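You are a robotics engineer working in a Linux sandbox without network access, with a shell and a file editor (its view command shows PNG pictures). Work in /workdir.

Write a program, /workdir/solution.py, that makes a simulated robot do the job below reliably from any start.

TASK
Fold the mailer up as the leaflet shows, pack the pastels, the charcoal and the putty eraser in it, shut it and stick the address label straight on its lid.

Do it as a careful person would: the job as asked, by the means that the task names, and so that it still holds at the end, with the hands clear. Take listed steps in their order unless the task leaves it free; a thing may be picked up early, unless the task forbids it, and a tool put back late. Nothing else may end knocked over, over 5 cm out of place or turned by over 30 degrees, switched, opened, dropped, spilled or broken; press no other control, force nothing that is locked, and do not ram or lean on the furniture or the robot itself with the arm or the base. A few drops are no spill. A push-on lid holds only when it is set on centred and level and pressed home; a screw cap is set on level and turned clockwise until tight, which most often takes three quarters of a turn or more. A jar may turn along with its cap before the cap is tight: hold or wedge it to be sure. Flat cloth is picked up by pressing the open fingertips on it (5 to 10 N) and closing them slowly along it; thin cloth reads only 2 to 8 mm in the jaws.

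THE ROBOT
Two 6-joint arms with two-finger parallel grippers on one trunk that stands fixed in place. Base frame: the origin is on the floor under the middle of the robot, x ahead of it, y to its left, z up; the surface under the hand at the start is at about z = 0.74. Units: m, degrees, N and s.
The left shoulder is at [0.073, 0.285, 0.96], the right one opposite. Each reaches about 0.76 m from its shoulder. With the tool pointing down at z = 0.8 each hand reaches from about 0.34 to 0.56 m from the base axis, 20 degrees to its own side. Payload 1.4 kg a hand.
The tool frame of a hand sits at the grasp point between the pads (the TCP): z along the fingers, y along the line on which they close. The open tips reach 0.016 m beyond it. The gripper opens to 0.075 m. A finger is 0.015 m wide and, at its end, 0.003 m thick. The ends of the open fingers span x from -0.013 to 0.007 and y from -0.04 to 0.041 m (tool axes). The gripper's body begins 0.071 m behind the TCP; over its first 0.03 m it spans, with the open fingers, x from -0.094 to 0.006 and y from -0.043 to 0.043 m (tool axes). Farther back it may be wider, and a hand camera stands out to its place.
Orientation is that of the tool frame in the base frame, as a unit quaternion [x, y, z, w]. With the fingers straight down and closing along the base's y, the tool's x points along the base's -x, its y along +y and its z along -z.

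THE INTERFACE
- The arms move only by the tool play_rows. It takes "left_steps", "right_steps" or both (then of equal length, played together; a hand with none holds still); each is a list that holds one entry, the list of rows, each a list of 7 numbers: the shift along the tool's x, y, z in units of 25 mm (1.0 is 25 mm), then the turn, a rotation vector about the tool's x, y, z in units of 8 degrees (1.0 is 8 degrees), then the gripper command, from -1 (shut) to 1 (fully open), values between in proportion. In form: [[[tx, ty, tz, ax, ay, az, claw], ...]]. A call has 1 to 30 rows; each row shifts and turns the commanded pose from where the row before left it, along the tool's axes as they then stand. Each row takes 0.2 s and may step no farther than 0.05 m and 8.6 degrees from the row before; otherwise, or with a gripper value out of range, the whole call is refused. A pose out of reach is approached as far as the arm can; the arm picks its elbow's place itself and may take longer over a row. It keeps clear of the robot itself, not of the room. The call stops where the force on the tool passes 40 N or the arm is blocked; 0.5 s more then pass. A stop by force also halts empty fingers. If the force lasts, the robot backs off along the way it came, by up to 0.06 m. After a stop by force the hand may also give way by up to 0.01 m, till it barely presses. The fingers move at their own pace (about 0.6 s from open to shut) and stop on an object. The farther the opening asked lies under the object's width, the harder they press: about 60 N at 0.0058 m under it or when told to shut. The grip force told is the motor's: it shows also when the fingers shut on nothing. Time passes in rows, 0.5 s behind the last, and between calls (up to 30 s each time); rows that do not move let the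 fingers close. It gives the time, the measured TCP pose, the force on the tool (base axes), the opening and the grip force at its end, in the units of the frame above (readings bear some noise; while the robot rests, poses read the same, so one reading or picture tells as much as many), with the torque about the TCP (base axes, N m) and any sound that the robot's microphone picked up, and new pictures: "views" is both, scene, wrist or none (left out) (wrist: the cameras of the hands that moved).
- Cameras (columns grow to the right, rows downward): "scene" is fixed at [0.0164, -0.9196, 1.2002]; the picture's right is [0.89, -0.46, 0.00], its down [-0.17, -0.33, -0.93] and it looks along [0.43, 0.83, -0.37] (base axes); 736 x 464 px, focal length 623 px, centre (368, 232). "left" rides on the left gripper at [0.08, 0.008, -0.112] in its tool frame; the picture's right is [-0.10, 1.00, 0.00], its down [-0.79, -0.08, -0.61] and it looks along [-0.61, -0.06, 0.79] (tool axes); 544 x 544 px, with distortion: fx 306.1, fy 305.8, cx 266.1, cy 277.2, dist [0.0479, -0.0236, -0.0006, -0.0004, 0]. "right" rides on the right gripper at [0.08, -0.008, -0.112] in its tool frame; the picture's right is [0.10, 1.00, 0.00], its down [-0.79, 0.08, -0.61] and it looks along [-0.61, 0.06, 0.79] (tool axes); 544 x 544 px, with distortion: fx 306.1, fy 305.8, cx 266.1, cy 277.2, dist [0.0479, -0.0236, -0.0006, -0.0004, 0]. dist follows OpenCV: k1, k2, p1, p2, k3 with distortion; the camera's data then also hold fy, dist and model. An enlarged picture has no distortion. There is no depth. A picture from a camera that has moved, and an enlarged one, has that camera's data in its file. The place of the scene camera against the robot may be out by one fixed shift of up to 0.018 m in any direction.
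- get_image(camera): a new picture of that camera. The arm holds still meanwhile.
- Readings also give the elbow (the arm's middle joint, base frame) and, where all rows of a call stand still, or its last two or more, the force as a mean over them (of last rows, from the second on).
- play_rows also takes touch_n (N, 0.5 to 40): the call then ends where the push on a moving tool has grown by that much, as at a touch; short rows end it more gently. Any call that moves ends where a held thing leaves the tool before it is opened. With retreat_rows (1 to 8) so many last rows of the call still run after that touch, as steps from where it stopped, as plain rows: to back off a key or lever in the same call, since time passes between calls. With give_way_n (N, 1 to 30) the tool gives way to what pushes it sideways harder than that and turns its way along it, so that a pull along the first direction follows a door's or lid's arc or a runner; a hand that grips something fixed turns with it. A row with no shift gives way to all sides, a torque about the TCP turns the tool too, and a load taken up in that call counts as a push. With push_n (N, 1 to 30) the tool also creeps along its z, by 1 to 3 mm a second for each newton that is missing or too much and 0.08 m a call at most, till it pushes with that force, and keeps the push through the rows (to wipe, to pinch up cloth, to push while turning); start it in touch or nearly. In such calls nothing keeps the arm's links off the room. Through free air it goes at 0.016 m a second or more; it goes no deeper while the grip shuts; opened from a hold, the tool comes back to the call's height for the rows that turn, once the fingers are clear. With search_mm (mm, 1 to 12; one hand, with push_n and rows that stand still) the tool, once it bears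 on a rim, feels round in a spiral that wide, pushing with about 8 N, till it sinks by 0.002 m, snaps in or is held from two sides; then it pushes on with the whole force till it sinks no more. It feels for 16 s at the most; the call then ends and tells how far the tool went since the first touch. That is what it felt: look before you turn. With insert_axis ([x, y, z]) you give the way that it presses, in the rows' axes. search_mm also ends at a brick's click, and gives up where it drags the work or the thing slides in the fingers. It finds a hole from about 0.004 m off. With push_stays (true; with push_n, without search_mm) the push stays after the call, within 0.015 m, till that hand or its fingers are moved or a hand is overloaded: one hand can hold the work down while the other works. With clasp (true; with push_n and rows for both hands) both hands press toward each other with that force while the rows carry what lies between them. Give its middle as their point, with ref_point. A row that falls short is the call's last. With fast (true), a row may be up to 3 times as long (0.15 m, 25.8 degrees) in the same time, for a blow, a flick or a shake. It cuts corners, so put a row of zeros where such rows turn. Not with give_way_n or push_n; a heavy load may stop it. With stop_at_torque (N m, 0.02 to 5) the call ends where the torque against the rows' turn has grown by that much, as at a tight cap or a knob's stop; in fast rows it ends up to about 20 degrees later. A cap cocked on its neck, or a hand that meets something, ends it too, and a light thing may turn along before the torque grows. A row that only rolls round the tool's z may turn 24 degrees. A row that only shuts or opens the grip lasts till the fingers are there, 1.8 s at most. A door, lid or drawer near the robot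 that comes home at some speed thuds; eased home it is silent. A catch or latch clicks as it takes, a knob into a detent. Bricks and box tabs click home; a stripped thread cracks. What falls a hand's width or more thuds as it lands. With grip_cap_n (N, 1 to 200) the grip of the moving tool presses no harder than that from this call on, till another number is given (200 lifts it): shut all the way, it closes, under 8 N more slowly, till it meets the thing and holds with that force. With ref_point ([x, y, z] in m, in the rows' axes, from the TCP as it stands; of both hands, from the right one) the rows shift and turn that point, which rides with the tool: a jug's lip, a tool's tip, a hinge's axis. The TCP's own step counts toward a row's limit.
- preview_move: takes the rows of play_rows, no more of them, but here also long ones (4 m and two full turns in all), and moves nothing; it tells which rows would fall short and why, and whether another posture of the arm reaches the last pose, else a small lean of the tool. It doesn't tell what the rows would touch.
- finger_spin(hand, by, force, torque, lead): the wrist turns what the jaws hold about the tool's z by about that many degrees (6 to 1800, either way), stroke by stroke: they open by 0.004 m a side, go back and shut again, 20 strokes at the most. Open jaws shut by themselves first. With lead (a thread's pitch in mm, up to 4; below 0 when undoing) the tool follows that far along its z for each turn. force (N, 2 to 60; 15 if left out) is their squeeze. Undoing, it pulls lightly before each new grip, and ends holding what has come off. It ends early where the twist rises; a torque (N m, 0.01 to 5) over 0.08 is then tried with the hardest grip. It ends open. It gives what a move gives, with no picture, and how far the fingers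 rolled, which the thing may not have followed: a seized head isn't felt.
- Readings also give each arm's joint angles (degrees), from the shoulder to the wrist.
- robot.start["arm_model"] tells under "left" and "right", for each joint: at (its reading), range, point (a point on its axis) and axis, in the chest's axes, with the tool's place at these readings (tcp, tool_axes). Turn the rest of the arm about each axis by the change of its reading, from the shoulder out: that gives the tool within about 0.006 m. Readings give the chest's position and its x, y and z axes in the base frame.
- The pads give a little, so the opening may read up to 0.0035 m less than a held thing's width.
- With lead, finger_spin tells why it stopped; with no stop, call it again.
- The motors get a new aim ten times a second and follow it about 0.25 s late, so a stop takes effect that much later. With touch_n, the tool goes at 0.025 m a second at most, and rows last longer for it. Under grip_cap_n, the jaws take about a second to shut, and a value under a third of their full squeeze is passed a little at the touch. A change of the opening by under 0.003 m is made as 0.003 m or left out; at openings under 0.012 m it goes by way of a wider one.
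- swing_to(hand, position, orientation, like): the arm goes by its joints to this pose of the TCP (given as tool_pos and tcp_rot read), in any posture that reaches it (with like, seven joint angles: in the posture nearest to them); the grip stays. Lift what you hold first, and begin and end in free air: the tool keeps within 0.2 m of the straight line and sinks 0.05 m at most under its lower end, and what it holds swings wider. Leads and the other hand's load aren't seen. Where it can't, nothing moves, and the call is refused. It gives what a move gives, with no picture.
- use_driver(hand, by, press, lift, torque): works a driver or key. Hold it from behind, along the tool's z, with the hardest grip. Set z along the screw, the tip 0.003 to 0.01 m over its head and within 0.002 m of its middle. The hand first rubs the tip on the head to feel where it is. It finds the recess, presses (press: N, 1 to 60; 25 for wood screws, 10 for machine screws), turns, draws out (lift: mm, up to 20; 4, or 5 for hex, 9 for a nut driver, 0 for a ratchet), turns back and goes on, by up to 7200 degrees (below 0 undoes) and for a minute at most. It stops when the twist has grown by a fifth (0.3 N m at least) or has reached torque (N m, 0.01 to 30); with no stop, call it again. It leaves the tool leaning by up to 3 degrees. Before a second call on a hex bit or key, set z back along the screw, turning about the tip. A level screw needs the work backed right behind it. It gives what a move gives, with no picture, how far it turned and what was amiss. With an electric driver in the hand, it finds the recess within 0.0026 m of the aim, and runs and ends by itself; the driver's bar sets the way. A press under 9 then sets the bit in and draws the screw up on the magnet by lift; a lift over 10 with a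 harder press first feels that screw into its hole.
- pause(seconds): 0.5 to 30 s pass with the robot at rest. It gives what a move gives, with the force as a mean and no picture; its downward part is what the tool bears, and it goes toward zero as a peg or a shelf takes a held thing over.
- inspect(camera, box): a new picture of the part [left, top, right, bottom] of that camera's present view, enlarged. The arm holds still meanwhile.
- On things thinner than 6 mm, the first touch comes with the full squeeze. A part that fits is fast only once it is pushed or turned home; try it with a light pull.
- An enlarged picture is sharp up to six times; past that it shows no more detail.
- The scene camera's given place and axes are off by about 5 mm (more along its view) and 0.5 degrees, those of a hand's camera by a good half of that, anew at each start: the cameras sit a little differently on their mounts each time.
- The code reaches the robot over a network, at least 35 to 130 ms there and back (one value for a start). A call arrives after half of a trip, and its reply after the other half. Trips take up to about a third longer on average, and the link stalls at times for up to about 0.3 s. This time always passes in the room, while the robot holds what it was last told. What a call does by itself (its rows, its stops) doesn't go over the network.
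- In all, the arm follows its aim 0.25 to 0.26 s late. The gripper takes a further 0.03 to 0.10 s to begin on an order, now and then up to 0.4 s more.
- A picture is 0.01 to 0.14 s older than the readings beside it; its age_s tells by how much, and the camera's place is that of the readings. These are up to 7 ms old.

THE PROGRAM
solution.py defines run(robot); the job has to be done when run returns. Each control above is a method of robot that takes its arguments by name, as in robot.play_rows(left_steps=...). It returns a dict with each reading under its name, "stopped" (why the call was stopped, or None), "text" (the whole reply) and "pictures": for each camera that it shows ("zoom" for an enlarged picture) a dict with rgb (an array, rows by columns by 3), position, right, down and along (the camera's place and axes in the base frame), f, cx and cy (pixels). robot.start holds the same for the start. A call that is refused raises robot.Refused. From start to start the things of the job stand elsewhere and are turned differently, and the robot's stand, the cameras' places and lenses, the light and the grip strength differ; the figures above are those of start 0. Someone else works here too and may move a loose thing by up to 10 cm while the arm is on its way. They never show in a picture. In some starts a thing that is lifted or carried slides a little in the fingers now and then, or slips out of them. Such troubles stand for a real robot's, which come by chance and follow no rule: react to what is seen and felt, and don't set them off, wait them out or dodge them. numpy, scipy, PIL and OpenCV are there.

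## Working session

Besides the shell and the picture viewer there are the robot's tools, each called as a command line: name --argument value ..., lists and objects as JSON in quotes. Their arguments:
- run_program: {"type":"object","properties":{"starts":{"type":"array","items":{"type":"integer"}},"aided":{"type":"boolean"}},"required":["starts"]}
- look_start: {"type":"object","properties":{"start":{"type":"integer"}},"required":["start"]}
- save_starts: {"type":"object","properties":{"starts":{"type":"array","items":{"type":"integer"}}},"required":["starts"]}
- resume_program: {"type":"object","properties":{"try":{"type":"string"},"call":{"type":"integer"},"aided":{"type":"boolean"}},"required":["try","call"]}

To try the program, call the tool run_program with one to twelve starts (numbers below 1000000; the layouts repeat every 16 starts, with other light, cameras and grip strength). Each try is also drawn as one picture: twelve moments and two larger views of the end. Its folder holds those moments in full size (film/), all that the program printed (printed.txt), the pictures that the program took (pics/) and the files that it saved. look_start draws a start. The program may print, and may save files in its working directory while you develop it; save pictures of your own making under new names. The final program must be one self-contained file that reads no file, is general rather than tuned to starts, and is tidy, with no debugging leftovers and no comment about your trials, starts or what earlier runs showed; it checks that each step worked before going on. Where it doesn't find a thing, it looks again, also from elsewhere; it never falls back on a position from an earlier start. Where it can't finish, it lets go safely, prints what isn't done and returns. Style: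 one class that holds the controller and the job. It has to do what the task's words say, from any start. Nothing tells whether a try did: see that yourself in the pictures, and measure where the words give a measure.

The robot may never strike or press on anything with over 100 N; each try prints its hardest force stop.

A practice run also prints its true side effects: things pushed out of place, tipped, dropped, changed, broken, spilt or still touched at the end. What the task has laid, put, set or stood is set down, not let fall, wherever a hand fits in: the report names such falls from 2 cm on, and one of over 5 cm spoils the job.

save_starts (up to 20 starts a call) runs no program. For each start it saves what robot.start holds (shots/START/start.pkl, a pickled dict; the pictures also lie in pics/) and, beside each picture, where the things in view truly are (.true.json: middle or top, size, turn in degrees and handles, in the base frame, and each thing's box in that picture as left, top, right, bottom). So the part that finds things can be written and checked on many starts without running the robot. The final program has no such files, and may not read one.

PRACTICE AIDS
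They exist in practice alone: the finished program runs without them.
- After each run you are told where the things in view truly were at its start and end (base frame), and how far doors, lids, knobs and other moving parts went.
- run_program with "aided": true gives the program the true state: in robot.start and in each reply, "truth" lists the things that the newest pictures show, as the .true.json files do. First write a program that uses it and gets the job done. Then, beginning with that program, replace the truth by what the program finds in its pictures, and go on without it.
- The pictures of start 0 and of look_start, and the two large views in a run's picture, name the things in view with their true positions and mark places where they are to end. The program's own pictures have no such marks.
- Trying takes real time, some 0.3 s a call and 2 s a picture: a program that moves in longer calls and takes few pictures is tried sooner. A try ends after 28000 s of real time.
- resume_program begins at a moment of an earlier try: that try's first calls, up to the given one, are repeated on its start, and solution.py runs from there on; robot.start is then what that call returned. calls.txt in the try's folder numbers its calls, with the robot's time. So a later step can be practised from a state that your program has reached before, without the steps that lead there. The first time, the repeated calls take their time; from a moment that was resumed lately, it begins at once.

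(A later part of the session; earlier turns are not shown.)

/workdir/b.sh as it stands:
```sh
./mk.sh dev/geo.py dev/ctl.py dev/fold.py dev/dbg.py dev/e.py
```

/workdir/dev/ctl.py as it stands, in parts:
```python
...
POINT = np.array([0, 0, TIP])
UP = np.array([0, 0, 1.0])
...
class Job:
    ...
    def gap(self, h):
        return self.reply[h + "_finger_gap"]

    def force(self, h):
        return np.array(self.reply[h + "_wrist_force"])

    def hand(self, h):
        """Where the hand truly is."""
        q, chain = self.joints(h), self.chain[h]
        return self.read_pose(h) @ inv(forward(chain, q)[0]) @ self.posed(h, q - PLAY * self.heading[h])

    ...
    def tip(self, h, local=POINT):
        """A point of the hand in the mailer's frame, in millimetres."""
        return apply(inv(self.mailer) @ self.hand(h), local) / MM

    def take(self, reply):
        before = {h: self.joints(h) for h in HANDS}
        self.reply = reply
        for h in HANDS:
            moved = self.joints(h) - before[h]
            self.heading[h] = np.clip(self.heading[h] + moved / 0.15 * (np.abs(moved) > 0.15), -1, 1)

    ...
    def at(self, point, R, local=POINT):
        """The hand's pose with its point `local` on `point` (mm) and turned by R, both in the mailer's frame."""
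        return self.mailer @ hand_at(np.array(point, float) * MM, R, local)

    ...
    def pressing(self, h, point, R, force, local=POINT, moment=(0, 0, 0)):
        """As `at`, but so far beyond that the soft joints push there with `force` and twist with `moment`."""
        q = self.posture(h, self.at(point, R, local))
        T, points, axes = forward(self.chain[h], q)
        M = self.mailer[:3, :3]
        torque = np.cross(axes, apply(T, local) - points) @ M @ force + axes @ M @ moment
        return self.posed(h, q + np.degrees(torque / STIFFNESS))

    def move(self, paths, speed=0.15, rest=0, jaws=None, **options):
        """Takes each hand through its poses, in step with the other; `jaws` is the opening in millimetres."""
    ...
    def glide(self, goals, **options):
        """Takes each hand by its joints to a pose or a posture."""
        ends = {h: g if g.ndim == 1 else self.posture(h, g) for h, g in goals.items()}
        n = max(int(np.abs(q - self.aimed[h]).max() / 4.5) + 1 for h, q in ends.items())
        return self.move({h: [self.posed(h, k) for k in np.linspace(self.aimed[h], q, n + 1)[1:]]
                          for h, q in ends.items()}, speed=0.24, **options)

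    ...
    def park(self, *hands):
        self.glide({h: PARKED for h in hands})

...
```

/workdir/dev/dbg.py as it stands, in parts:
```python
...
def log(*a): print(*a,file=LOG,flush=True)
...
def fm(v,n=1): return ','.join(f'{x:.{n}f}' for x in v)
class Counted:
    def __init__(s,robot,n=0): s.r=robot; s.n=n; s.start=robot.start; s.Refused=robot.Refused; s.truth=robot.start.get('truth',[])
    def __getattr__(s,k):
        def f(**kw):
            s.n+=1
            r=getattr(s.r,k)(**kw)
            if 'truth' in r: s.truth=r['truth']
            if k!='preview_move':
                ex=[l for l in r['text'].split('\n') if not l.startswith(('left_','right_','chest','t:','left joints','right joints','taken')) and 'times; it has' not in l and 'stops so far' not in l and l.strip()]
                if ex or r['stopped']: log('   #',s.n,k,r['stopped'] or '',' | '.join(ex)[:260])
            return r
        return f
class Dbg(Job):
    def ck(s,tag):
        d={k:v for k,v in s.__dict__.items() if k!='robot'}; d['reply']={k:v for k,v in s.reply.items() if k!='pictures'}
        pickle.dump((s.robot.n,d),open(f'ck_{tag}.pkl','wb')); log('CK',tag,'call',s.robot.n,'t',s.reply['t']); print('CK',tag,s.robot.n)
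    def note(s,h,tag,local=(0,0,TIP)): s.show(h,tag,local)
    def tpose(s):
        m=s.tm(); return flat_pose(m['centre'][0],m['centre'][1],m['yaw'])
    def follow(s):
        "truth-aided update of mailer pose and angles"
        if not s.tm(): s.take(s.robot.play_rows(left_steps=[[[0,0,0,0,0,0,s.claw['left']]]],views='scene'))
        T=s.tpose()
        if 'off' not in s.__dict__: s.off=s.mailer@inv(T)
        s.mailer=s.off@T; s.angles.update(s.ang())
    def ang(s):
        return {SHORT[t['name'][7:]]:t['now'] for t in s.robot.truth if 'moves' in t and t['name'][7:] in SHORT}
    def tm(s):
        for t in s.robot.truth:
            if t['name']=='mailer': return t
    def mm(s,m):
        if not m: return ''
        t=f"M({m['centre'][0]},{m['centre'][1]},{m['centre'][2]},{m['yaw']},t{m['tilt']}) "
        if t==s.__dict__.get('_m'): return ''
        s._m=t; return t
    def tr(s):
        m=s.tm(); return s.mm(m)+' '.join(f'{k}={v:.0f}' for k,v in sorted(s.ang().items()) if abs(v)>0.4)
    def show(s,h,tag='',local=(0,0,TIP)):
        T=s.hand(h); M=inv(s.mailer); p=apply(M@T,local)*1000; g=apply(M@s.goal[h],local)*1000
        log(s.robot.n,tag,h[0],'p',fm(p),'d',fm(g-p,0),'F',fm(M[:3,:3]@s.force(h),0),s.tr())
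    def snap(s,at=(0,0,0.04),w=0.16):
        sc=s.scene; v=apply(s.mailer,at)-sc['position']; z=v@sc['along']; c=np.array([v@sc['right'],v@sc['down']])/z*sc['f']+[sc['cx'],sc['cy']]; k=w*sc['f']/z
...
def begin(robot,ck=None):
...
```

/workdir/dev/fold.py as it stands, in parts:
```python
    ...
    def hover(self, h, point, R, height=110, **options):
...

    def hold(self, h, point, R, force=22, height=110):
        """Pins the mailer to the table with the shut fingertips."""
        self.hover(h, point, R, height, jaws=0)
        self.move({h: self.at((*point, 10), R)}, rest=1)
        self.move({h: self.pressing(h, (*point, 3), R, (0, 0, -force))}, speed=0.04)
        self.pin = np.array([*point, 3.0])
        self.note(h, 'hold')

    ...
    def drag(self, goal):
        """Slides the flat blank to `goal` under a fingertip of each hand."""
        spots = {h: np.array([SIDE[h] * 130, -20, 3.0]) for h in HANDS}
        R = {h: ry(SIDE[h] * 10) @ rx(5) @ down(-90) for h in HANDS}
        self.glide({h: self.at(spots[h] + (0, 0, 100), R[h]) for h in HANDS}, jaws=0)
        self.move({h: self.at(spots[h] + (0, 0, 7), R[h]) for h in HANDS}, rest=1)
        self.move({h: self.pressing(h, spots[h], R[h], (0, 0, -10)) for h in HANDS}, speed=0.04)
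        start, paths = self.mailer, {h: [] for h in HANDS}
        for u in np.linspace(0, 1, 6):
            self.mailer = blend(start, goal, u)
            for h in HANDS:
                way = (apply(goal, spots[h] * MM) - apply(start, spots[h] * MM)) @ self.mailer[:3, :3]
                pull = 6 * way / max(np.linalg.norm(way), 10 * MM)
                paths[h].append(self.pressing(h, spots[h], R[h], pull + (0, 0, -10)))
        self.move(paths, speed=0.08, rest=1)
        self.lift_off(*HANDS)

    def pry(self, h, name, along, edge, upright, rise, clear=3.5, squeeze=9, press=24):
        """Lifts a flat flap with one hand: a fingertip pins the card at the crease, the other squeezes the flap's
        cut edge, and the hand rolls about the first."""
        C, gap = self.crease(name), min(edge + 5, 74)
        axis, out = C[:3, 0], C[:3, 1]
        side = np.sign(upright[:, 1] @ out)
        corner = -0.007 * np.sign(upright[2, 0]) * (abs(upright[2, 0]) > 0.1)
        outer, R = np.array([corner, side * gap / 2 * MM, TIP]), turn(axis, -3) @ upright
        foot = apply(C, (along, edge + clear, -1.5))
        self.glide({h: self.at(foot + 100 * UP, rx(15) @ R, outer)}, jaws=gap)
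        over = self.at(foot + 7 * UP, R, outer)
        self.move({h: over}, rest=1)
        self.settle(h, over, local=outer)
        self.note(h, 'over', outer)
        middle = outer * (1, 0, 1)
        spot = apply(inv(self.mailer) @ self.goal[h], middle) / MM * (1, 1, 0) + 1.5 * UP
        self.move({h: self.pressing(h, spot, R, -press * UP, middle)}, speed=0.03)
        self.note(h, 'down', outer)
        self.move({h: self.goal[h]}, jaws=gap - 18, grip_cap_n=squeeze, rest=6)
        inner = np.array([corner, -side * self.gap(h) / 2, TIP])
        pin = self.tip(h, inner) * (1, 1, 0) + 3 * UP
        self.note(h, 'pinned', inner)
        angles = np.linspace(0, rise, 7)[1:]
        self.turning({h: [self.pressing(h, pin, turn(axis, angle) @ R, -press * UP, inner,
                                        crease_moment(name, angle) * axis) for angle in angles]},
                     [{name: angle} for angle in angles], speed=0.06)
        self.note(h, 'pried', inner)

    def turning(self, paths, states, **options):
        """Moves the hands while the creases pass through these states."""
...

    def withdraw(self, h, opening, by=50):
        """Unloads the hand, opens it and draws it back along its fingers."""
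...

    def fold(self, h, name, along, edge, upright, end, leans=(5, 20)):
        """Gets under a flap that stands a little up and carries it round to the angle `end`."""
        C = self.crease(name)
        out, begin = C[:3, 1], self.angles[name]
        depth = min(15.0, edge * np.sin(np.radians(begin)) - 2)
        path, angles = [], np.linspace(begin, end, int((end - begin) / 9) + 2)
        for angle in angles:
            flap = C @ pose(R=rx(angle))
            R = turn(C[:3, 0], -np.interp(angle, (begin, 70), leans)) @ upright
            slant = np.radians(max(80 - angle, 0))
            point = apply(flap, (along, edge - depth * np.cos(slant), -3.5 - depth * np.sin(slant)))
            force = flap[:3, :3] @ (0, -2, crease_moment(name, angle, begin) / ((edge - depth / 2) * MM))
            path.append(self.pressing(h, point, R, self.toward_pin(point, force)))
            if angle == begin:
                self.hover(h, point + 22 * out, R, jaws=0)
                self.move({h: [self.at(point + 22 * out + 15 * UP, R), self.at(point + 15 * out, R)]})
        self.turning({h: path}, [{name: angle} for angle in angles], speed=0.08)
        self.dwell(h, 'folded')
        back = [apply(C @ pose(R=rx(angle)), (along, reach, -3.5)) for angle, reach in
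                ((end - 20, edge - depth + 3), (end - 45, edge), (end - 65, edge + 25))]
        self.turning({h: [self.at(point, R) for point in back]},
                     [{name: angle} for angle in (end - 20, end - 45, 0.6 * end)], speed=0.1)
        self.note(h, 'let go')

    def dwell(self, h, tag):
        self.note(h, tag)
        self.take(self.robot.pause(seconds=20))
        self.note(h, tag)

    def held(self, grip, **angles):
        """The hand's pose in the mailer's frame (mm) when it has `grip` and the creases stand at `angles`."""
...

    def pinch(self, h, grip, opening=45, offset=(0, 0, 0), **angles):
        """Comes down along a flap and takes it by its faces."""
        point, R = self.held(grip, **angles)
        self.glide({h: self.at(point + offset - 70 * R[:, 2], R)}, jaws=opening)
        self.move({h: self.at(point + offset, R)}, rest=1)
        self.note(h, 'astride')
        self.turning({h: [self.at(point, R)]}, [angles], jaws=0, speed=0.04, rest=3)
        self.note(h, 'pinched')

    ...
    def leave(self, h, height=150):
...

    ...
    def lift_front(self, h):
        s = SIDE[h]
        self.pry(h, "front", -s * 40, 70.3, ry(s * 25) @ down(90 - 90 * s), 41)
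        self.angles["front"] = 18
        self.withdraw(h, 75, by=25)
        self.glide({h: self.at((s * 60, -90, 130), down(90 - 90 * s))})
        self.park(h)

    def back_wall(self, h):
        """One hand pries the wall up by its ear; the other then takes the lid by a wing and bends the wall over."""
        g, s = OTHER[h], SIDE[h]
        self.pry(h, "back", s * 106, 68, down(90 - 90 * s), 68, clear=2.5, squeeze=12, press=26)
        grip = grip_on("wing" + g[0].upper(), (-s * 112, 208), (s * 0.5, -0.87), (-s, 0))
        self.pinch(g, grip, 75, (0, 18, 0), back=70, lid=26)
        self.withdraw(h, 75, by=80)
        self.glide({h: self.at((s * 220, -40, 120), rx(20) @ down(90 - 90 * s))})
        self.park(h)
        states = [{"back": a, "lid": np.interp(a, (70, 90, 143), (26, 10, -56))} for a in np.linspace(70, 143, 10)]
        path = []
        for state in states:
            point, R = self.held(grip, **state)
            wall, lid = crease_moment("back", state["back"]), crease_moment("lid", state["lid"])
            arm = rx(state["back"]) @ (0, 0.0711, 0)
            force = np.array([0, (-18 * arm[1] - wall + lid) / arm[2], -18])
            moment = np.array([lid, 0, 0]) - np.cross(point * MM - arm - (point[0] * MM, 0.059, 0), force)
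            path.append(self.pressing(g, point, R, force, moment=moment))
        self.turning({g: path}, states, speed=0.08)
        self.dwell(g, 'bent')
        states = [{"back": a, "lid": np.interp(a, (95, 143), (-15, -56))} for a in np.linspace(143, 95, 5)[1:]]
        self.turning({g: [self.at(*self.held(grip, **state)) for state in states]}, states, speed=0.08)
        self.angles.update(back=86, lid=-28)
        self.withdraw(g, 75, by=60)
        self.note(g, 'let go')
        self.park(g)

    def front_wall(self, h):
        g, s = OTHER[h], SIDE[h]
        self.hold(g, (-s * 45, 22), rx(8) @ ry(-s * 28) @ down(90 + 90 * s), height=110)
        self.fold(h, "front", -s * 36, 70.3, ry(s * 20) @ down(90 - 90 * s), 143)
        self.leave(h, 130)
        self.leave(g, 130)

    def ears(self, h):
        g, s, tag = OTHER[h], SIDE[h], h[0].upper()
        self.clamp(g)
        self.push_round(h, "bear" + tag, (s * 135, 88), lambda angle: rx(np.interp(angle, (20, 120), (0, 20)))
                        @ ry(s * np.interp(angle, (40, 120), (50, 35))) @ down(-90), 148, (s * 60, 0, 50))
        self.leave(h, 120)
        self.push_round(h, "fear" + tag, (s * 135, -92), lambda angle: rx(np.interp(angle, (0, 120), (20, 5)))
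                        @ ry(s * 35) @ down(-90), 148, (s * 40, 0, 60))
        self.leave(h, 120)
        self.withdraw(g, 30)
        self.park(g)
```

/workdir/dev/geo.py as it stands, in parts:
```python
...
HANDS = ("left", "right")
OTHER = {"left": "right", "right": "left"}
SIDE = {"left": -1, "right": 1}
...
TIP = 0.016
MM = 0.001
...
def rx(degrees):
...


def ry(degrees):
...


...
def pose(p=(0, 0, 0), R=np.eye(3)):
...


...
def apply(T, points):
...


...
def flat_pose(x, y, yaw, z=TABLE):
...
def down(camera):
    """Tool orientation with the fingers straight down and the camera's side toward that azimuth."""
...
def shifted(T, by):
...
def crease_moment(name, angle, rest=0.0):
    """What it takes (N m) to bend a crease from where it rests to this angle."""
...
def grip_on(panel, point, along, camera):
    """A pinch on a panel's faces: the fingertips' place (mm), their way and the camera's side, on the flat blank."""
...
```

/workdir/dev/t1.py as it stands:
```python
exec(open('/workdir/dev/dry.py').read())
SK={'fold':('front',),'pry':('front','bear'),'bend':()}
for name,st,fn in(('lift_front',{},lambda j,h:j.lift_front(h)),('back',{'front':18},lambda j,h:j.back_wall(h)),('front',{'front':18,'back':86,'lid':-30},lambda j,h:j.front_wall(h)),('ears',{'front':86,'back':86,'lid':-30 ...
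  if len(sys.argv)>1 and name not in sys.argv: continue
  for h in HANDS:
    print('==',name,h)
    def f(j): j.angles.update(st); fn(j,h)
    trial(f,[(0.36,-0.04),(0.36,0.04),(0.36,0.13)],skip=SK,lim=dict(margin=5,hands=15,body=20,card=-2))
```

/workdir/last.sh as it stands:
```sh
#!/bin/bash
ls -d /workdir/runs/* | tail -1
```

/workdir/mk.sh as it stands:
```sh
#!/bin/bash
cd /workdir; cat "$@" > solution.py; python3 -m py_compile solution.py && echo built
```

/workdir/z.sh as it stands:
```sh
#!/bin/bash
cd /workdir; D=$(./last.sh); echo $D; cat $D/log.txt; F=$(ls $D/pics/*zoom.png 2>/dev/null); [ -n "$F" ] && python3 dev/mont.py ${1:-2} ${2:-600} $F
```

```bash
cd /workdir; python3 - <<'E'
p='/workdir/dev/fold.py'; s=open(p).read()
s=s.replace('''        self.move({h: self.pressing(h, spots[h], R[h], (0, 0, -10)) for h in HANDS}, speed=0.04)
        start, paths = self.mailer, {h: [] for h in HANDS}''','''        self.move({h: self.pressing(h, spots[h], R[h], (0, 0, -9)) for h in HANDS}, speed=0.04)
        start, paths, touch = self.mailer, {h: [] for h in HANDS}, {h: self.tip(h) * MM for h in HANDS}''')
s=s.replace('''pull + (0, 0, -10)))
        self.move(paths, speed=0.08, rest=1)
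''','''pull + (0, 0, -9)))
        self.move(paths, speed=0.08, rest=1)
        for _ in range(5):
            miss = {h: (apply(goal, touch[h]) - apply(self.hand(h), POINT)) * (1, 1, 0) for h in HANDS}
            if max(map(np.linalg.norm, miss.values())) < 3 * MM:
                break
            self.move({h: shifted(self.goal[h], miss[h]) for h in HANDS}, speed=0.05)
''')
s=s.replace('''rx(np.interp(angle, (0, 120), (20, 5)))
                        @ ry(s * 35) @ down(-90), 148''','''rx(np.interp(angle, (0, 120), (10, 0)))
                        @ ry(s * 35) @ down(-90 + 35 * s), 148''')
open(p,'w').write(s)
p='/workdir/dev/dbg.py'; s=open(p).read()
s=s.replace("""    def note(s,h,tag,local=(0,0,TIP)): s.show(h,tag,local)""","""    def note(s,h,tag,local=(0,0,TIP)):
        s.show(h,tag,local)
        if tag in SNAP: s.snap(*SNAP[tag])""")
s=s.replace("class Counted:","SNAP={}\nclass Counted:")
s=s.replace("""    def tr(s):
        m=s.tm(); return s.mm(m)+' '.join(f'{k}={v:.0f}' for k,v in sorted(s.ang().items()) if abs(v)>0.4)""","""    def tr(s):
        m=s.tm(); old=s.__dict__.setdefault('_a',{}); new={k:v for k,v in sorted(s.ang().items()) if abs(v-old.get(k,0))>0.7}; old.update(new)
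        return s.mm(m)+' '.join(f'{k}={v:.0f}' for k,v in new.items())""")
s=s.replace("""'F',fm(M[:3,:3]@s.force(h),0),s.tr())""","""'F',fm(M[:3,:3]@s.force(h),0),'g%.0f'%(s.gap(h)*1000),s.tr())""")
s=s.replace("""        if not s.tm(): s.take(s.robot.play_rows(left_steps=[[[0,0,0,0,0,0,s.claw['left']]]],views='scene'))""","""        s.take(s.robot.play_rows(left_steps=[[[0,0,0,0,0,0,s.claw['left']]]],views='scene'))""")
open(p,'w').write(s)
E
cat > dev/e.py <<'E'
def exp(robot):
    j=begin(robot,('020_start13','cal')); j.robot.truth=robot.start['truth']; j.follow()
    j.drag(flat_pose(0.36,0.04,-90)); j.park(*HANDS); j.follow(); log(j.tr()); j.ck('placed')
    j.lift_front('left'); j.follow(); log(j.tr()); j.ck('front')
    SNAP.update(pried=((0,0.03,0.08),0.2),pinched=((0,0.03,0.08),0.2))
    SNAP['let go']=((0,0.03,0.08),0.2)
    j.back_wall('left'); j.follow(); log(j.tr()); j.ck('back')
E
./b.sh
```

```text
built
```

resume_program --try "020_start13" --call 26 --aided true

```text
start 13: the program ran to its end; ended at 173 s after 47 calls; force stops 0; side effects: none; picture: runs/031_start13/film.png
truly, at the start (base frame, m): mailer middle [0.376, 0.023, 0.741], turned -99.0 degrees; pastels middle [0.502, -0.299, 0.757], turned -73.0 degrees; mailer inside top [0.38, 0.023, 0.743], turned -99.0 degrees; charcoal middle [0.429, -0.317, 0.756], turned -79.0 degrees; putty eraser middle [0.369, -0.342, 0.756], turned -68.0 degrees; label middle [0.398, 0.38, 0.815], turned -90.0 degrees; mailer front wall middle [0.283, 0.038, 0.741], turned to 0.0 degrees (shut 90.0, open 0.0); mailer right inner wall middle [0.343, -0.185, 0.741], turned to 0.0 degrees (shut 90.0, open 0.0); mailer right wall top middle [0.349, -0.147, 0.741], turned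 to 0.0 degrees (shut 90.0, open 0.0); mailer left front ear middle [0.303, 0.158, 0.741], turned to -0.0 degrees (shut 90.0, open 0.0); mailer right outer wall middle [0.355, -0.109, 0.741], turned to -0.0 degrees (shut 90.0, open 0.0); mailer right front ear middle [0.265, -0.082, 0.741], turned to -0.0 degrees (shut 90.0, open 0.0); picking board middle [0.439, -0.315, 0.744], turned -76.0 degrees; mailer left outer wall middle [0.397, 0.156, 0.741], turned to -0.0 degrees (shut 90.0, open 0.0); mailer right back ear middle [0.449, -0.111, 0.741], turned to 0.0 degrees (shut 90.0, open 0.0); mailer left wall top middle [0.403, 0.194, 0.741], turned to 0.0 degrees (shut 90.0, open 0.0)
truly, at the end (base frame, m): mailer middle [0.297, 0.056, 0.741], turned -103.0 degrees; pastels middle [0.502, -0.299, 0.757], turned -73.0 degrees; mailer inside top [0.301, 0.055, 0.743], turned -103.0 degrees; charcoal middle [0.429, -0.317, 0.756], turned -79.0 degrees; putty eraser middle [0.369, -0.342, 0.756], turned -68.0 degrees; label middle [0.398, 0.38, 0.815], turned -90.0 degrees; label feeder middle [0.424, 0.38, 0.777], turned -90.0 degrees; mailer left inner wall middle [0.343, 0.262, 0.742], turned to 0.2 degrees (shut 90.0, open 0.0); mailer left wall top middle [0.335, 0.225, 0.742], turned to 0.6 degrees (shut 90.0, open 0.0); picking board middle [0.439, -0.315, 0.744], turned -76.0 degrees; mailer left outer wall middle [0.326, 0.187, 0.742], turned to 0.2 degrees (shut 90.0, open 0.0); mailer left front ear middle [0.233, 0.195, 0.748], turned to 0.0 degrees (shut 90.0, open 0.0); mailer left lid wing middle [0.465, 0.134, 0.828], turned to -0.2 degrees (shut 90.0, open 0.0); mailer left back ear middle [0.41, 0.155, 0.759], turned to 1.2 degrees (shut 90.0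, open 0.0); mailer right inner wall middle [0.25, -0.15, 0.742], turned to -0.2 degrees (shut 90.0, open 0.0); mailer right lid wing middle [0.415, -0.087, 0.828], turned to -0.3 degrees (shut 90.0, open 0.0)
truly, parts that move: mailer front wall turns from 90 (shut) to 0 (open) degrees: 0 at the start, 0 to 41.5 on the way, 11 at the end; mailer right inner wall turns from 90 (shut) to 0 (open) degrees: 0 at the start, -0.2 to 0 on the way, -0.2 at the end; mailer right wall top turns from 90 (shut) to 0 (open) degrees: 0 at the start, -0.2 to 0.1 on the way, -0.2 at the end; mailer left front ear turns from 90 (shut) to 0 (open) degrees: -0 at the start, -0 to -0 on the way, 0 at the end; mailer right outer wall turns from 90 (shut) to 0 (open) degrees: -0 at the start, -0 to 1.8 on the way, 0.2 at the end; mailer right front ear turns from 90 (shut) to 0 (open) degrees: -0 at the start, -0 to -0 on the way, 0 at the end; mailer left outer wall turns from 90 (shut) to 0 (open) degrees: -0 at the start, -1.7 to 0.6 on the way, 0.2 at the end; mailer right back ear turns from 90 (shut) to 0 (open) degrees: 0 at the start, 0 to 0 on the way, -0 at the end
CK placed 36
CK front 48
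CK back 73
```

```bash
cd /workdir; ./z.sh 3 480
```

```text
/workdir/runs/031_start13
M(0.351,0.036,0.742,-94.0,t0) 
CK placed call 36 t 81.3
40 over l p -40.5,-132.8,6.6 d 0,-1,0 F 1,2,-1 g74 
41 down l p -51.2,-140.4,-3.8 d -9,-5,-6 F -1,-7,26 g74 
42 pinned l p -51.1,-67.3,0.0 d -10,-11,-8 F -1,-4,21 g60 
43 pried l p -51.4,-65.2,3.8 d -6,31,-27 F 1,4,30 g59 front=42

CK front call 48 t 103.9
53 over l p -105.6,130.8,6.0 d 3,-0,-2 F -2,-6,2 g75 front=11
54 down l p -105.2,129.4,-4.1 d 14,-0,-17 F -1,-6,24 g74 
55 pinned l p -103.8,62.6,-1.0 d 11,-3,-16 F -1,-1,24 g66 
56 pried l p -103.3,61.9,-1.3 d -5,-39,-48 F -1,7,18 g64 M(0.35,0.036,0.742,-95.0,t0) back=66
57 snap 
59 astride r p 117.1,91.5,147.7 d -5,2,-2 F 0,-0,3 g75 lid=-2 wingR=-2
60 pinched r p 114.2,72.5,148.6 d -2,3,-3 F 1,2,10 g2 M(0.347,0.038,0.742,-97.0,t0) bearL=1 lid=28
61 snap 
66 bent r p 127.4,-4.7,111.4 d 6,-7,-5 F 2,-1,5 g2 M(0.237,0.057,0.747,-106.0,t6) back=29 lid=60 wingR=-10
67 bent r p 127.4,-4.7,110.9 d 6,-7,-4 F -0,-1,4 g2 M(0.236,0.057,0.748,-106.0,t6) outerR=1
70 let go r p 140.9,79.6,194.6 d 2,-3,6 F -1,1,-2 g75 M(0.297,0.056,0.741,-103.0,t0) back=31 lid=32 outerR=0 wingR=-0
71 snap 

CK back call 73 t 172.9
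```

View /workdir/v/m.png

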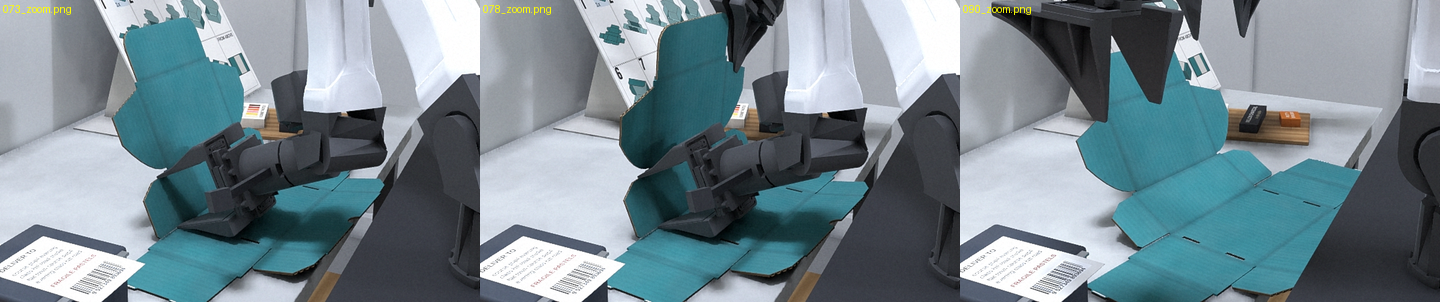

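```bash
cd /workdir; python3 - <<'E'
p='/workdir/dev/fold.py'; s=open(p).read()
s=s.replace('''        self.move({h: self.pressing(h, spot, R, -press * UP, middle)}, speed=0.03)''','''        self.move({h: [self.at(spot, R, middle), self.pressing(h, spot, R, -press * UP, middle)]}, speed=0.03)''')
s=s.replace('''        self.move({h: self.pressing(h, (*point, 3), R, (0, 0, -force))}, speed=0.04)''','''        self.move({h: [self.at((*point, 2), R), self.pressing(h, (*point, 3), R, (0, 0, -force))]}, speed=0.04)''')
s=s.replace('''        self.glide({h: self.at((s * 220, -40, 120), rx(20) @ down(90 - 90 * s))})
        self.park(h)
''','''        self.hold(h, (-s * 70, -42), rx(30) @ ry(s * 15) @ down(90 - 90 * s), height=70)
''')
s=s.replace('''        self.withdraw(g, 75, by=60)
        self.note(g, 'let go')
        self.park(g)
''','''        self.withdraw(g, 75, by=60)
        self.note(g, 'let go')
        self.park(g)
        self.leave(h, 110)
''')
s=s.replace('''        self.angles["front"] = 18
''','''        self.dwell(h, 'held', 8)
        self.angles["front"] = 13
''')
s=s.replace('''    def dwell(self, h, tag):
        self.note(h, tag)
        self.take(self.robot.pause(seconds=20))''','''    def dwell(self, h, tag, seconds=20):
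        self.note(h, tag)
        self.take(self.robot.pause(seconds=seconds))''')
open(p,'w').write(s)
E
sed -i "s/SK={.*/SK={'fold':('front',),'pry':('front','bear'),'clamp':('front',),'pinch':('wing',)}/" dev/t1.py; sed -i 's/\[(0.36,-0.04),(0.36,0.04),(0.36,0.13)\]/[(0.36,0.04)]/' dev/t1.py;  python3 dev/t1.py back
cat > dev/e.py <<'E'
def exp(robot):
    j=begin(robot,('031_start13','placed')); j.robot.truth=robot.start['truth']; j.follow()
    j.lift_front('left'); j.follow(); log(j.tr())
    SNAP['bent']=((0,0.03,0.08),0.2)
    j.back_wall('left'); j.follow(); log(j.tr()); j.ck('back'); SNAP.clear()
    j.front_wall('left'); j.follow(); log(j.tr()); j.ck('walls'); j.snap((0,0.03,0.08),0.2)
E
./b.sh
```

```text
== back left
(0.36, 0.04)
   card -4 withdraw:294<back_wall<f l wingL
   card -8 back_wall:407<f r wingR
   card -8 back_wall:410<f r wingR
== back right
(0.36, 0.04)
   card -4 withdraw:294<back_wall<f r wingR
   card -8 back_wall:407<f l wingL
   card -8 back_wall:410<f l wingL
   margin 5 withdraw:295<back_wall<f l[  9  34  66  83  59 -79]
built
```

resume_program --try "031_start13" --call 36 --aided true

```text
start 13: the program ran to its end; ended at 240 s after 54 calls; force stops 0; side effects: none; picture: runs/032_start13/film.png
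truly, at the start (base frame, m): mailer middle [0.376, 0.023, 0.741], turned -99.0 degrees; pastels middle [0.502, -0.299, 0.757], turned -73.0 degrees; mailer inside top [0.38, 0.023, 0.743], turned -99.0 degrees; charcoal middle [0.429, -0.317, 0.756], turned -79.0 degrees; putty eraser middle [0.369, -0.342, 0.756], turned -68.0 degrees; label middle [0.398, 0.38, 0.815], turned -90.0 degrees; mailer front wall middle [0.283, 0.038, 0.741], turned to 0.0 degrees (shut 90.0, open 0.0); mailer right inner wall middle [0.343, -0.185, 0.741], turned to 0.0 degrees (shut 90.0, open 0.0); mailer right wall top middle [0.349, -0.147, 0.741], turned to 0.0 degrees (shut 90.0, open 0.0); mailer left front ear middle [0.303, 0.158, 0.741], turned to -0.0 degrees (shut 90.0, open 0.0); mailer right outer wall middle [0.355, -0.109, 0.741], turned to -0.0 degrees (shut 90.0, open 0.0); mailer right front ear middle [0.265, -0.082, 0.741], turned to -0.0 degrees (shut 90.0, open 0.0); picking board middle [0.439, -0.315, 0.744], turned -76.0 degrees; mailer left outer wall middle [0.397, 0.156, 0.741], turned to -0.0 degrees (shut 90.0, open 0.0); mailer right back ear middle [0.449, -0.111, 0.741], turned to 0.0 degrees (shut 90.0, open 0.0); mailer left wall top middle [0.403, 0.194, 0.741], turned to 0.0 degrees (shut 90.0, open 0.0)
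truly, at the end (base frame, m): mailer middle [0.333, 0.033, 0.741], turned -90.0 degrees; pastels middle [0.502, -0.299, 0.757], turned -73.0 degrees; mailer inside top [0.337, 0.033, 0.743], turned -90.0 degrees; charcoal middle [0.429, -0.317, 0.756], turned -79.0 degrees; putty eraser middle [0.369, -0.342, 0.756], turned -68.0 degrees; label middle [0.398, 0.38, 0.815], turned -90.0 degrees; label feeder middle [0.424, 0.38, 0.777], turned -90.0 degrees; mailer left inner wall middle [0.332, 0.244, 0.742], turned to 0.1 degrees (shut 90.0, open 0.0); picking board middle [0.439, -0.315, 0.744], turned -76.0 degrees; mailer left wall top middle [0.332, 0.206, 0.742], turned to 0.3 degrees (shut 90.0, open 0.0); mailer right inner wall middle [0.333, -0.178, 0.742], turned to -0.0 degrees (shut 90.0, open 0.0); mailer left outer wall middle [0.332, 0.167, 0.742], turned to 0.0 degrees (shut 90.0, open 0.0); mailer left lid wing middle [0.481, 0.147, 0.826], turned to -1.2 degrees (shut 90.0, open 0.0); mailer left front ear middle [0.241, 0.154, 0.751], turned to 0.0 degrees (shut 90.0, open 0.0); mailer left back ear middle [0.421, 0.155, 0.758], turned to 0.7 degrees (shut 90.0, open 0.0); mailer right wall top middle [0.333, -0.14, 0.742], turned to 0.1 degrees (shut 90.0, open 0.0)
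truly, parts that move: mailer front wall turns from 90 (shut) to 0 (open) degrees: 0 at the start, 0 to 41.2 on the way, 16.4 at the end; mailer right inner wall turns from 90 (shut) to 0 (open) degrees: 0 at the start, 0 to 0 on the way, -0 at the end; mailer right wall top turns from 90 (shut) to 0 (open) degrees: 0 at the start, 0 to 0.1 on the way, 0.1 at the end; mailer left front ear turns from 90 (shut) to 0 (open) degrees: -0 at the start, -0 to -0 on the way, 0 at the end; mailer right outer wall turns from 90 (shut) to 0 (open) degrees: -0 at the start, -0 to 0.4 on the way, 0.4 at the end; mailer right front ear turns from 90 (shut) to 0 (open) degrees: -0 at the start, -0 to -0 on the way, 0 at the end; mailer left outer wall turns from 90 (shut) to 0 (open) degrees: -0 at the start, -0.7 to 0.1 on the way, 0 at the end; mailer right back ear turns from 90 (shut) to 0 (open) degrees: 0 at the start, 0 to 0 on the way, 0 at the end
CK back 76
CK walls 89
```

```bash
cd /workdir; ./z.sh 3 480
```

```text
/workdir/runs/032_start13
42 over l p -40.4,-134.0,6.9 d 2,2,-0 F 0,-0,-1 g74 
43 down l p -47.2,-136.5,-3.1 d -12,-7,-6 F -2,-6,23 g74 
44 pinned l p -47.3,-63.7,0.2 d -12,-12,-8 F 1,-1,15 g63 
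45 pried l p -47.7,-61.7,2.0 d -6,31,-25 F 2,1,28 g63 front=41
45 held l p -41.4,-85.1,23.4 d -8,27,-29 F 2,1,28 g63 
46 held l p -40.7,-84.0,23.8 d -9,26,-30 F 2,1,28 g63 
M(0.352,0.035,0.742,-94.0,t0) 
54 over l p -106.6,129.0,6.4 d 1,1,-3 F -1,-6,1 g75 front=16
55 down l p -106.2,127.7,-3.9 d 12,1,-18 F 1,-2,25 g74 M(0.351,0.035,0.742,-94.0,t0) 
56 pinned l p -104.7,61.6,-1.3 d 10,-3,-16 F 0,1,24 g66 M(0.352,0.035,0.742,-94.0,t0) 
57 pried l p -105.4,61.4,-1.2 d -3,-39,-48 F 1,4,19 g64 M(0.35,0.036,0.742,-95.0,t0) back=66 bearL=2
59 astride r p 115.9,91.3,147.4 d -4,2,-2 F 1,-0,1 g75 lid=-2 wingR=-2
60 pinched r p 113.6,83.0,152.7 d -2,-8,-7 F 3,1,13 g2 lid=25 wingR=-3
65 hold l p 63.5,-45.2,0.0 d -11,-30,-25 F -2,-4,27 g0 M(0.332,0.033,0.741,-90.0,t0) back=58 lid=37 wingR=4
   # 66 play_rows stopped in row 14 (right hand): the held thing left the tool; the commanded pose is now the measured one stopped in row 14 (right hand): the held thing left the tool; the commanded pose is now the measured one
66 bent r p 130.0,-9.4,108.5 d 0,0,0 F -1,1,0 g0 back=46 lid=69 tuck=3 wingR=7
67 snap 
68 bent r p 130.0,-9.4,108.6 d 0,-0,-0 F -0,1,1 g0 
69 snap 
72 let go r p 136.3,82.6,197.9 d 5,-6,2 F -1,2,-2 g74 M(0.333,0.033,0.741,-90.0,t0) back=29 tuck=1
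bearL=1 wingL=-1
CK back call 76 t 189.6
79 hold r p 53.1,17.9,-0.2 d 23,-22,-18 F 2,-2,26 g0 lid=33
   # 81 play_rows  left hand out of reach, approached as far as the arm can: row 2 (row 2: the arm would meet the robot's body; short by 0.013 m and 0.0 degrees)
   # 82 play_rows  left hand out of reach, approached as far as the arm can: row 1 (row 1: the arm would meet the robot's body; short by 0.008 m and 0.0 degrees)
82 folded l p -38.8,-146.6,66.3 d 0,0,0 F -0,1,2 g0 
83 folded l p -38.2,-146.2,66.2 d -1,-0,0 F -1,-1,2 g0 
84 let go l p -25.6,-80.5,96.7 d -10,-2,-3 F 3,3,-1 g0 

CK walls call 89 t 239.6
90 snap 
```

View /workdir/v/m.png

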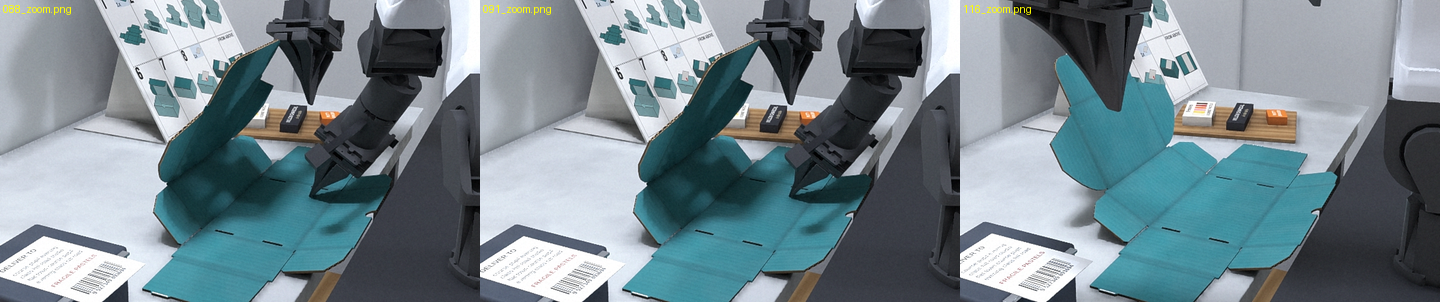

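```bash
cd /workdir; python3 - <<'E'
p='/workdir/dev/fold.py'; s=open(p).read()
a=s.index('    def back_wall('); b=s.index('    def front_wall(')
s=s[:a]+'''    def back_wall(self, h):
        """One hand pries the wall up by its ear; the other then takes the lid by a wing and bends the wall over."""
        g, s = OTHER[h], SIDE[h]
        self.pry(h, "back", s * 106, 68, down(90 - 90 * s), 62, clear=2.5, squeeze=12, press=26)
        grip = grip_on("lid", (-s * 92, 160), (s * 0.7, -0.7), (-s, 0))
        self.pinch(g, grip, 75, (0, 22, 0), back=60, lid=28)
        self.withdraw(h, 75, by=80)
        self.note(g, 'alone')
        self.mailer = self.mailer @ pose((0, -6 * MM, 0))
        self.hold(h, (-s * 60, -42), rx(30) @ ry(s * 15) @ down(90 - 90 * s), height=70)
        states = [{"back": a, "lid": np.interp(a, (60, 95, 143), (28, 0, -56))} for a in np.linspace(60, 143, 10)]
        path = []
        for state in states:
            point, R = self.held(grip, **state)
            wall, lid = crease_moment("back", state["back"]), crease_moment("lid", state["lid"])
            arm, weight = rx(state["back"]) @ (0, 0.0711, 0), np.interp(state["back"], (70, 120), (3, 16))
            force = np.array([0, (-weight * arm[1] - wall + lid) / arm[2], -weight])
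            moment = np.array([lid, 0, 0]) - np.cross(point * MM - arm - (point[0] * MM, 0.059, 0), force)
            path.append(self.pressing(g, point, R, force, moment=moment))
        for i in range(0, 10, 2):
            self.turning({g: path[i:i + 2]}, states[i:i + 2], speed=0.08)
            self.note(g, 'on way')
        self.dwell(g, 'bent')
        states = [{"back": a, "lid": np.interp(a, (90, 143), (-15, -56))} for a in np.linspace(143, 90, 5)[1:]]
        self.turning({g: [self.at(*self.held(grip, **state)) for state in states]}, states, speed=0.08)
        self.angles.update(back=86, lid=-28)
        self.withdraw(g, 75, by=90)
        self.note(g, 'let go')
        self.park(g)
        self.leave(h, 110)

'''+s[b:]
s=s.replace("self.glide({h: self.at(point + offset - 70 * R[:, 2], R)}, jaws=opening)","self.glide({h: self.at(point + offset - 100 * R[:, 2], R)}, jaws=opening)")
s=s.replace('''                self.hover(h, point + 22 * out, R, jaws=0)
                self.move({h: [self.at(point + 22 * out + 15 * UP, R), self.at(point + 15 * out, R)]})''','''                self.hover(h, point + 12 * out, R, jaws=0)
                self.move({h: [self.at(point + 13 * out + 15 * UP, R), self.at(point + 11 * out, R)]})''')
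s=s.replace("leans=(5, 20)","leans=(0, 20)")
open(p,'w').write(s)
E
sed -i "s/'pinch':('wing',)/'pinch':('wing','lid','tuck'),'back_wall':()/; s/\[(0.36,0.04)\]/[(0.37,-0.04),(0.37,0.02),(0.37,0.13)]/" dev/t1.py;  python3 dev/t1.py back front | grep -v "card -[0-9]* back_wall"
```

```text
== back left
(0.37, -0.04)
   card -2 withdraw:294<back_wall<f l wingL
   margin 4 withdraw:295<back_wall<f r[  1  42  67  84  45 -89]
   margin 4 park:139<back_wall<f r[  0  40  69  84  47 -84]
(0.37, 0.02)
   card -2 withdraw:294<back_wall<f l wingL
(0.37, 0.13)
   card -2 withdraw:294<back_wall<f l wingL
== back right
(0.37, -0.04)
   card -2 withdraw:294<back_wall<f r wingR
(0.37, 0.02)
   card -2 withdraw:294<back_wall<f r wingR
(0.37, 0.13)
   FAIL the right hand can't reach [0.464 0.024 0.757]: [ 42.  79.  26.  75.  88. -48.] ['<lambda>:3', 'back_wall:393', 'pry:274', 'pressing:20']
   margin -99 pry:269<back_wall<f r[ 43  90   1  91  91 -47]
== front left
(0.37, -0.04)
   hands 10 fold:313<front_wall<f 
(0.37, 0.02)
   hands 10 fold:313<front_wall<f 
(0.37, 0.13)
   hands 10 fold:313<front_wall<f 
== front right
(0.37, -0.04)
   hands 10 fold:313<front_wall<f 
(0.37, 0.02)
   hands 10 fold:313<front_wall<f 
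(0.37, 0.13)
   hands 10 fold:313<front_wall<f 
```

```bash
cd /workdir; python3 - <<'E'
p='/workdir/dev/fold.py'; s=open(p).read()
s=s.replace("(-s * 45, 22), rx(8) @ ry(-s * 28)","(-s * 42, 24), rx(5) @ ry(-s * 38)").replace('''-s * 36, 70.3, ry(s * 20)''','''-s * 32, 70.3, ry(s * 30)''')
open(p,'w').write(s)
E
python3 dev/t1.py front; cat > dev/e.py <<'E'
def exp(robot):
    j=begin(robot,('031_start13','placed')); j.robot.truth=robot.start['truth']; j.follow()
    j.drag(flat_pose(0.37,0.04,-90)); log('tips',fm(j.tip('left')),fm(j.tip('right'))); j.park(*HANDS); j.follow(); log(j.tr())
    j.lift_front('left'); j.follow(); log(j.tr()); j.ck('front')
    SNAP['pinched']=((0,0.03,0.08),0.2)
    j.back_wall('left'); j.follow(); log(j.tr()); j.ck('back'); SNAP.clear()
    j.front_wall('left'); j.follow(); log(j.tr()); j.ck('walls'); j.snap((0,0.03,0.08),0.2)
E
./b.sh
```

```text
== front left
(0.37, -0.04)
(0.37, 0.02)
(0.37, 0.13)
== front right
(0.37, -0.04)
(0.37, 0.02)
(0.37, 0.13)
built
```

resume_program --try "031_start13" --call 36 --aided true

```text
start 13: the program ran to its end; ended at 262 s after 68 calls; force stops 0; side effects: none; picture: runs/033_start13/film.png
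truly, at the start (base frame, m): mailer middle [0.376, 0.023, 0.741], turned -99.0 degrees; pastels middle [0.502, -0.299, 0.757], turned -73.0 degrees; mailer inside top [0.38, 0.023, 0.743], turned -99.0 degrees; charcoal middle [0.429, -0.317, 0.756], turned -79.0 degrees; putty eraser middle [0.369, -0.342, 0.756], turned -68.0 degrees; label middle [0.398, 0.38, 0.815], turned -90.0 degrees; mailer front wall middle [0.283, 0.038, 0.741], turned to 0.0 degrees (shut 90.0, open 0.0); mailer right inner wall middle [0.343, -0.185, 0.741], turned to 0.0 degrees (shut 90.0, open 0.0); mailer right wall top middle [0.349, -0.147, 0.741], turned to 0.0 degrees (shut 90.0, open 0.0); mailer left front ear middle [0.303, 0.158, 0.741], turned to -0.0 degrees (shut 90.0, open 0.0); mailer right outer wall middle [0.355, -0.109, 0.741], turned to -0.0 degrees (shut 90.0, open 0.0); mailer right front ear middle [0.265, -0.082, 0.741], turned to -0.0 degrees (shut 90.0, open 0.0); picking board middle [0.439, -0.315, 0.744], turned -76.0 degrees; mailer left outer wall middle [0.397, 0.156, 0.741], turned to -0.0 degrees (shut 90.0, open 0.0); mailer right back ear middle [0.449, -0.111, 0.741], turned to 0.0 degrees (shut 90.0, open 0.0); mailer left wall top middle [0.403, 0.194, 0.741], turned to 0.0 degrees (shut 90.0, open 0.0)
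truly, at the end (base frame, m): mailer middle [0.363, 0.041, 0.756], turned -92.0 degrees; pastels middle [0.502, -0.299, 0.757], turned -73.0 degrees; mailer inside top [0.367, 0.041, 0.757], turned -92.0 degrees; charcoal middle [0.429, -0.317, 0.756], turned -79.0 degrees; putty eraser middle [0.369, -0.342, 0.756], turned -68.0 degrees; label middle [0.398, 0.38, 0.815], turned -90.0 degrees; label feeder middle [0.424, 0.38, 0.777], turned -90.0 degrees; mailer left inner wall middle [0.37, 0.252, 0.756], turned to -0.0 degrees (shut 90.0, open 0.0); mailer left front ear middle [0.314, 0.164, 0.804], turned to -0.9 degrees (shut 90.0, open 0.0); mailer left wall top middle [0.369, 0.214, 0.756], turned to 0.1 degrees (shut 90.0, open 0.0); picking board middle [0.439, -0.315, 0.744], turned -76.0 degrees; mailer right inner wall middle [0.355, -0.17, 0.756], turned to -0.0 degrees (shut 90.0, open 0.0); mailer left outer wall middle [0.367, 0.175, 0.756], turned to 0.0 degrees (shut 90.0, open 0.0); mailer right wall top middle [0.356, -0.132, 0.756], turned to 0.0 degrees (shut 90.0, open 0.0); mailer right front ear middle [0.305, -0.078, 0.804], turned to -0.9 degrees (shut 90.0, open 0.0); mailer right outer wall middle [0.358, -0.093, 0.756], turned to 0.0 degrees (shut 90.0, open 0.0)
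truly, parts that move: mailer front wall turns from 90 (shut) to 0 (open) degrees: 0 at the start, 0 to 140.4 on the way, 83.6 at the end; mailer right inner wall turns from 90 (shut) to 0 (open) degrees: 0 at the start, 0 to 0 on the way, -0 at the end; mailer right wall top turns from 90 (shut) to 0 (open) degrees: 0 at the start, 0 to 0.1 on the way, 0 at the end; mailer left front ear turns from 90 (shut) to 0 (open) degrees: -0 at the start, -11.2 to -0 on the way, -0.9 at the end; mailer right outer wall turns from 90 (shut) to 0 (open) degrees: -0 at the start, -0 to -0 on the way, 0 at the end; mailer right front ear turns from 90 (shut) to 0 (open) degrees: -0 at the start, -11.2 to -0 on the way, -0.9 at the end; mailer left outer wall turns from 90 (shut) to 0 (open) degrees: -0 at the start, -0 to -0 on the way, 0 at the end; mailer right back ear turns from 90 (shut) to 0 (open) degrees: 0 at the start, 0 to 0 on the way, 0 at the end
CK front 60
CK back 90
CK walls 103
```

```bash
cd /workdir; ./z.sh 2 560
```

```text
/workdir/runs/033_start13
tips -135.1,-17.0,106.9 132.3,-19.5,107.1
M(0.363,0.039,0.742,-92.0,t0) 
51 over l p -40.4,-133.1,6.6 d 1,2,-0 F 2,2,-2 g74 
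52 down l p -46.7,-134.3,-4.1 d -13,-8,-6 F -2,-4,19 g74 
53 pinned l p -47.0,-61.3,-0.4 d -13,-11,-8 F -1,-4,17 g66 M(0.362,0.039,0.742,-92.0,t0) 
54 pried l p -47.3,-58.5,0.4 d -7,29,-24 F 2,1,27 g66 front=41
54 held l p -41.0,-83.3,22.6 d -8,26,-28 F 2,1,27 g66 
55 held l p -40.8,-83.1,22.8 d -8,26,-28 F 2,-0,26 g66 
M(0.364,0.04,0.742,-93.0,t0) 
CK front call 60 t 132.1
65 over l p -104.8,131.3,6.0 d 4,-1,-2 F -3,-6,1 g75 front=18
66 down l p -104.8,128.5,-4.0 d 15,0,-18 F -1,-2,24 g75 
67 pinned l p -104.3,62.0,-0.9 d 14,-3,-17 F 1,1,22 g66 M(0.365,0.04,0.742,-93.0,t0) 
68 pried l p -103.9,57.4,-4.7 d -4,-40,-42 F -2,4,17 g56 M(0.363,0.04,0.742,-93.0,t0) back=13 bearL=1 lid=-1
70 astride r p 89.1,116.2,94.7 d 3,1,-2 F 2,-5,1 g75 M(0.362,0.04,0.742,-93.0,t0) 
71 pinched r p 91.4,93.8,90.4 d 1,2,3 F -1,6,-1 g0 
72 snap 
74 alone r p 91.4,93.9,90.5 d 1,2,2 F -1,5,-2 g0 M(0.359,0.039,0.755,-91.0,t13) 
77 hold l p 51.6,-43.7,-0.0 d -9,-32,-24 F -4,-4,26 g0 M(0.357,0.039,0.741,-91.0,t0) 
78 on way r p 95.6,64.6,89.8 d 0,4,2 F 0,5,-1 g0 
79 on way r p 104.0,24.0,85.1 d -1,2,2 F -1,4,-1 g0 
80 on way r p 109.7,-6.1,77.3 d 2,-1,0 F -2,4,-1 g0 
81 on way r p 119.0,-18.3,64.8 d -1,3,1 F -0,3,-1 g0 
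82 on way r p 119.7,-25.6,53.0 d -2,-2,-1 F 1,0,3 g0 
82 bent r p 119.7,-25.6,53.0 d -2,-2,-1 F 1,0,3 g0 
83 bent r p 119.4,-25.1,52.5 d -1,-2,-1 F 0,1,2 g0 
86 let go r p 156.6,89.9,159.1 d -1,-5,3 F -0,0,-1 g75 
M(0.359,0.039,0.755,-91.0,t13) 
CK back call 90 t 208.2
93 hold r p 48.1,18.6,-2.8 d 31,-19,-22 F 4,-4,28 g0 M(0.358,0.04,0.741,-91.0,t0) 
96 folded l p -26.6,-9.2,44.1 d -7,-1,-6 F -2,-5,10 g0 M(0.36,0.041,0.741,-92.0,t0) fearL=-7 fearR=-7 front=140
97 folded l p -26.8,-8.7,43.5 d -6,-1,-5 F 1,-3,8 g0 fearL=-11 fearR=-11 front=140
98 let go l p -27.7,-77.9,95.9 d -4,-4,-2 F 2,3,-0 g0 fearL=-1 fearR=-1 front=84
M(0.363,0.041,0.756,-92.0,t14) 
CK walls call 103 t 262.0
104 snap 
```

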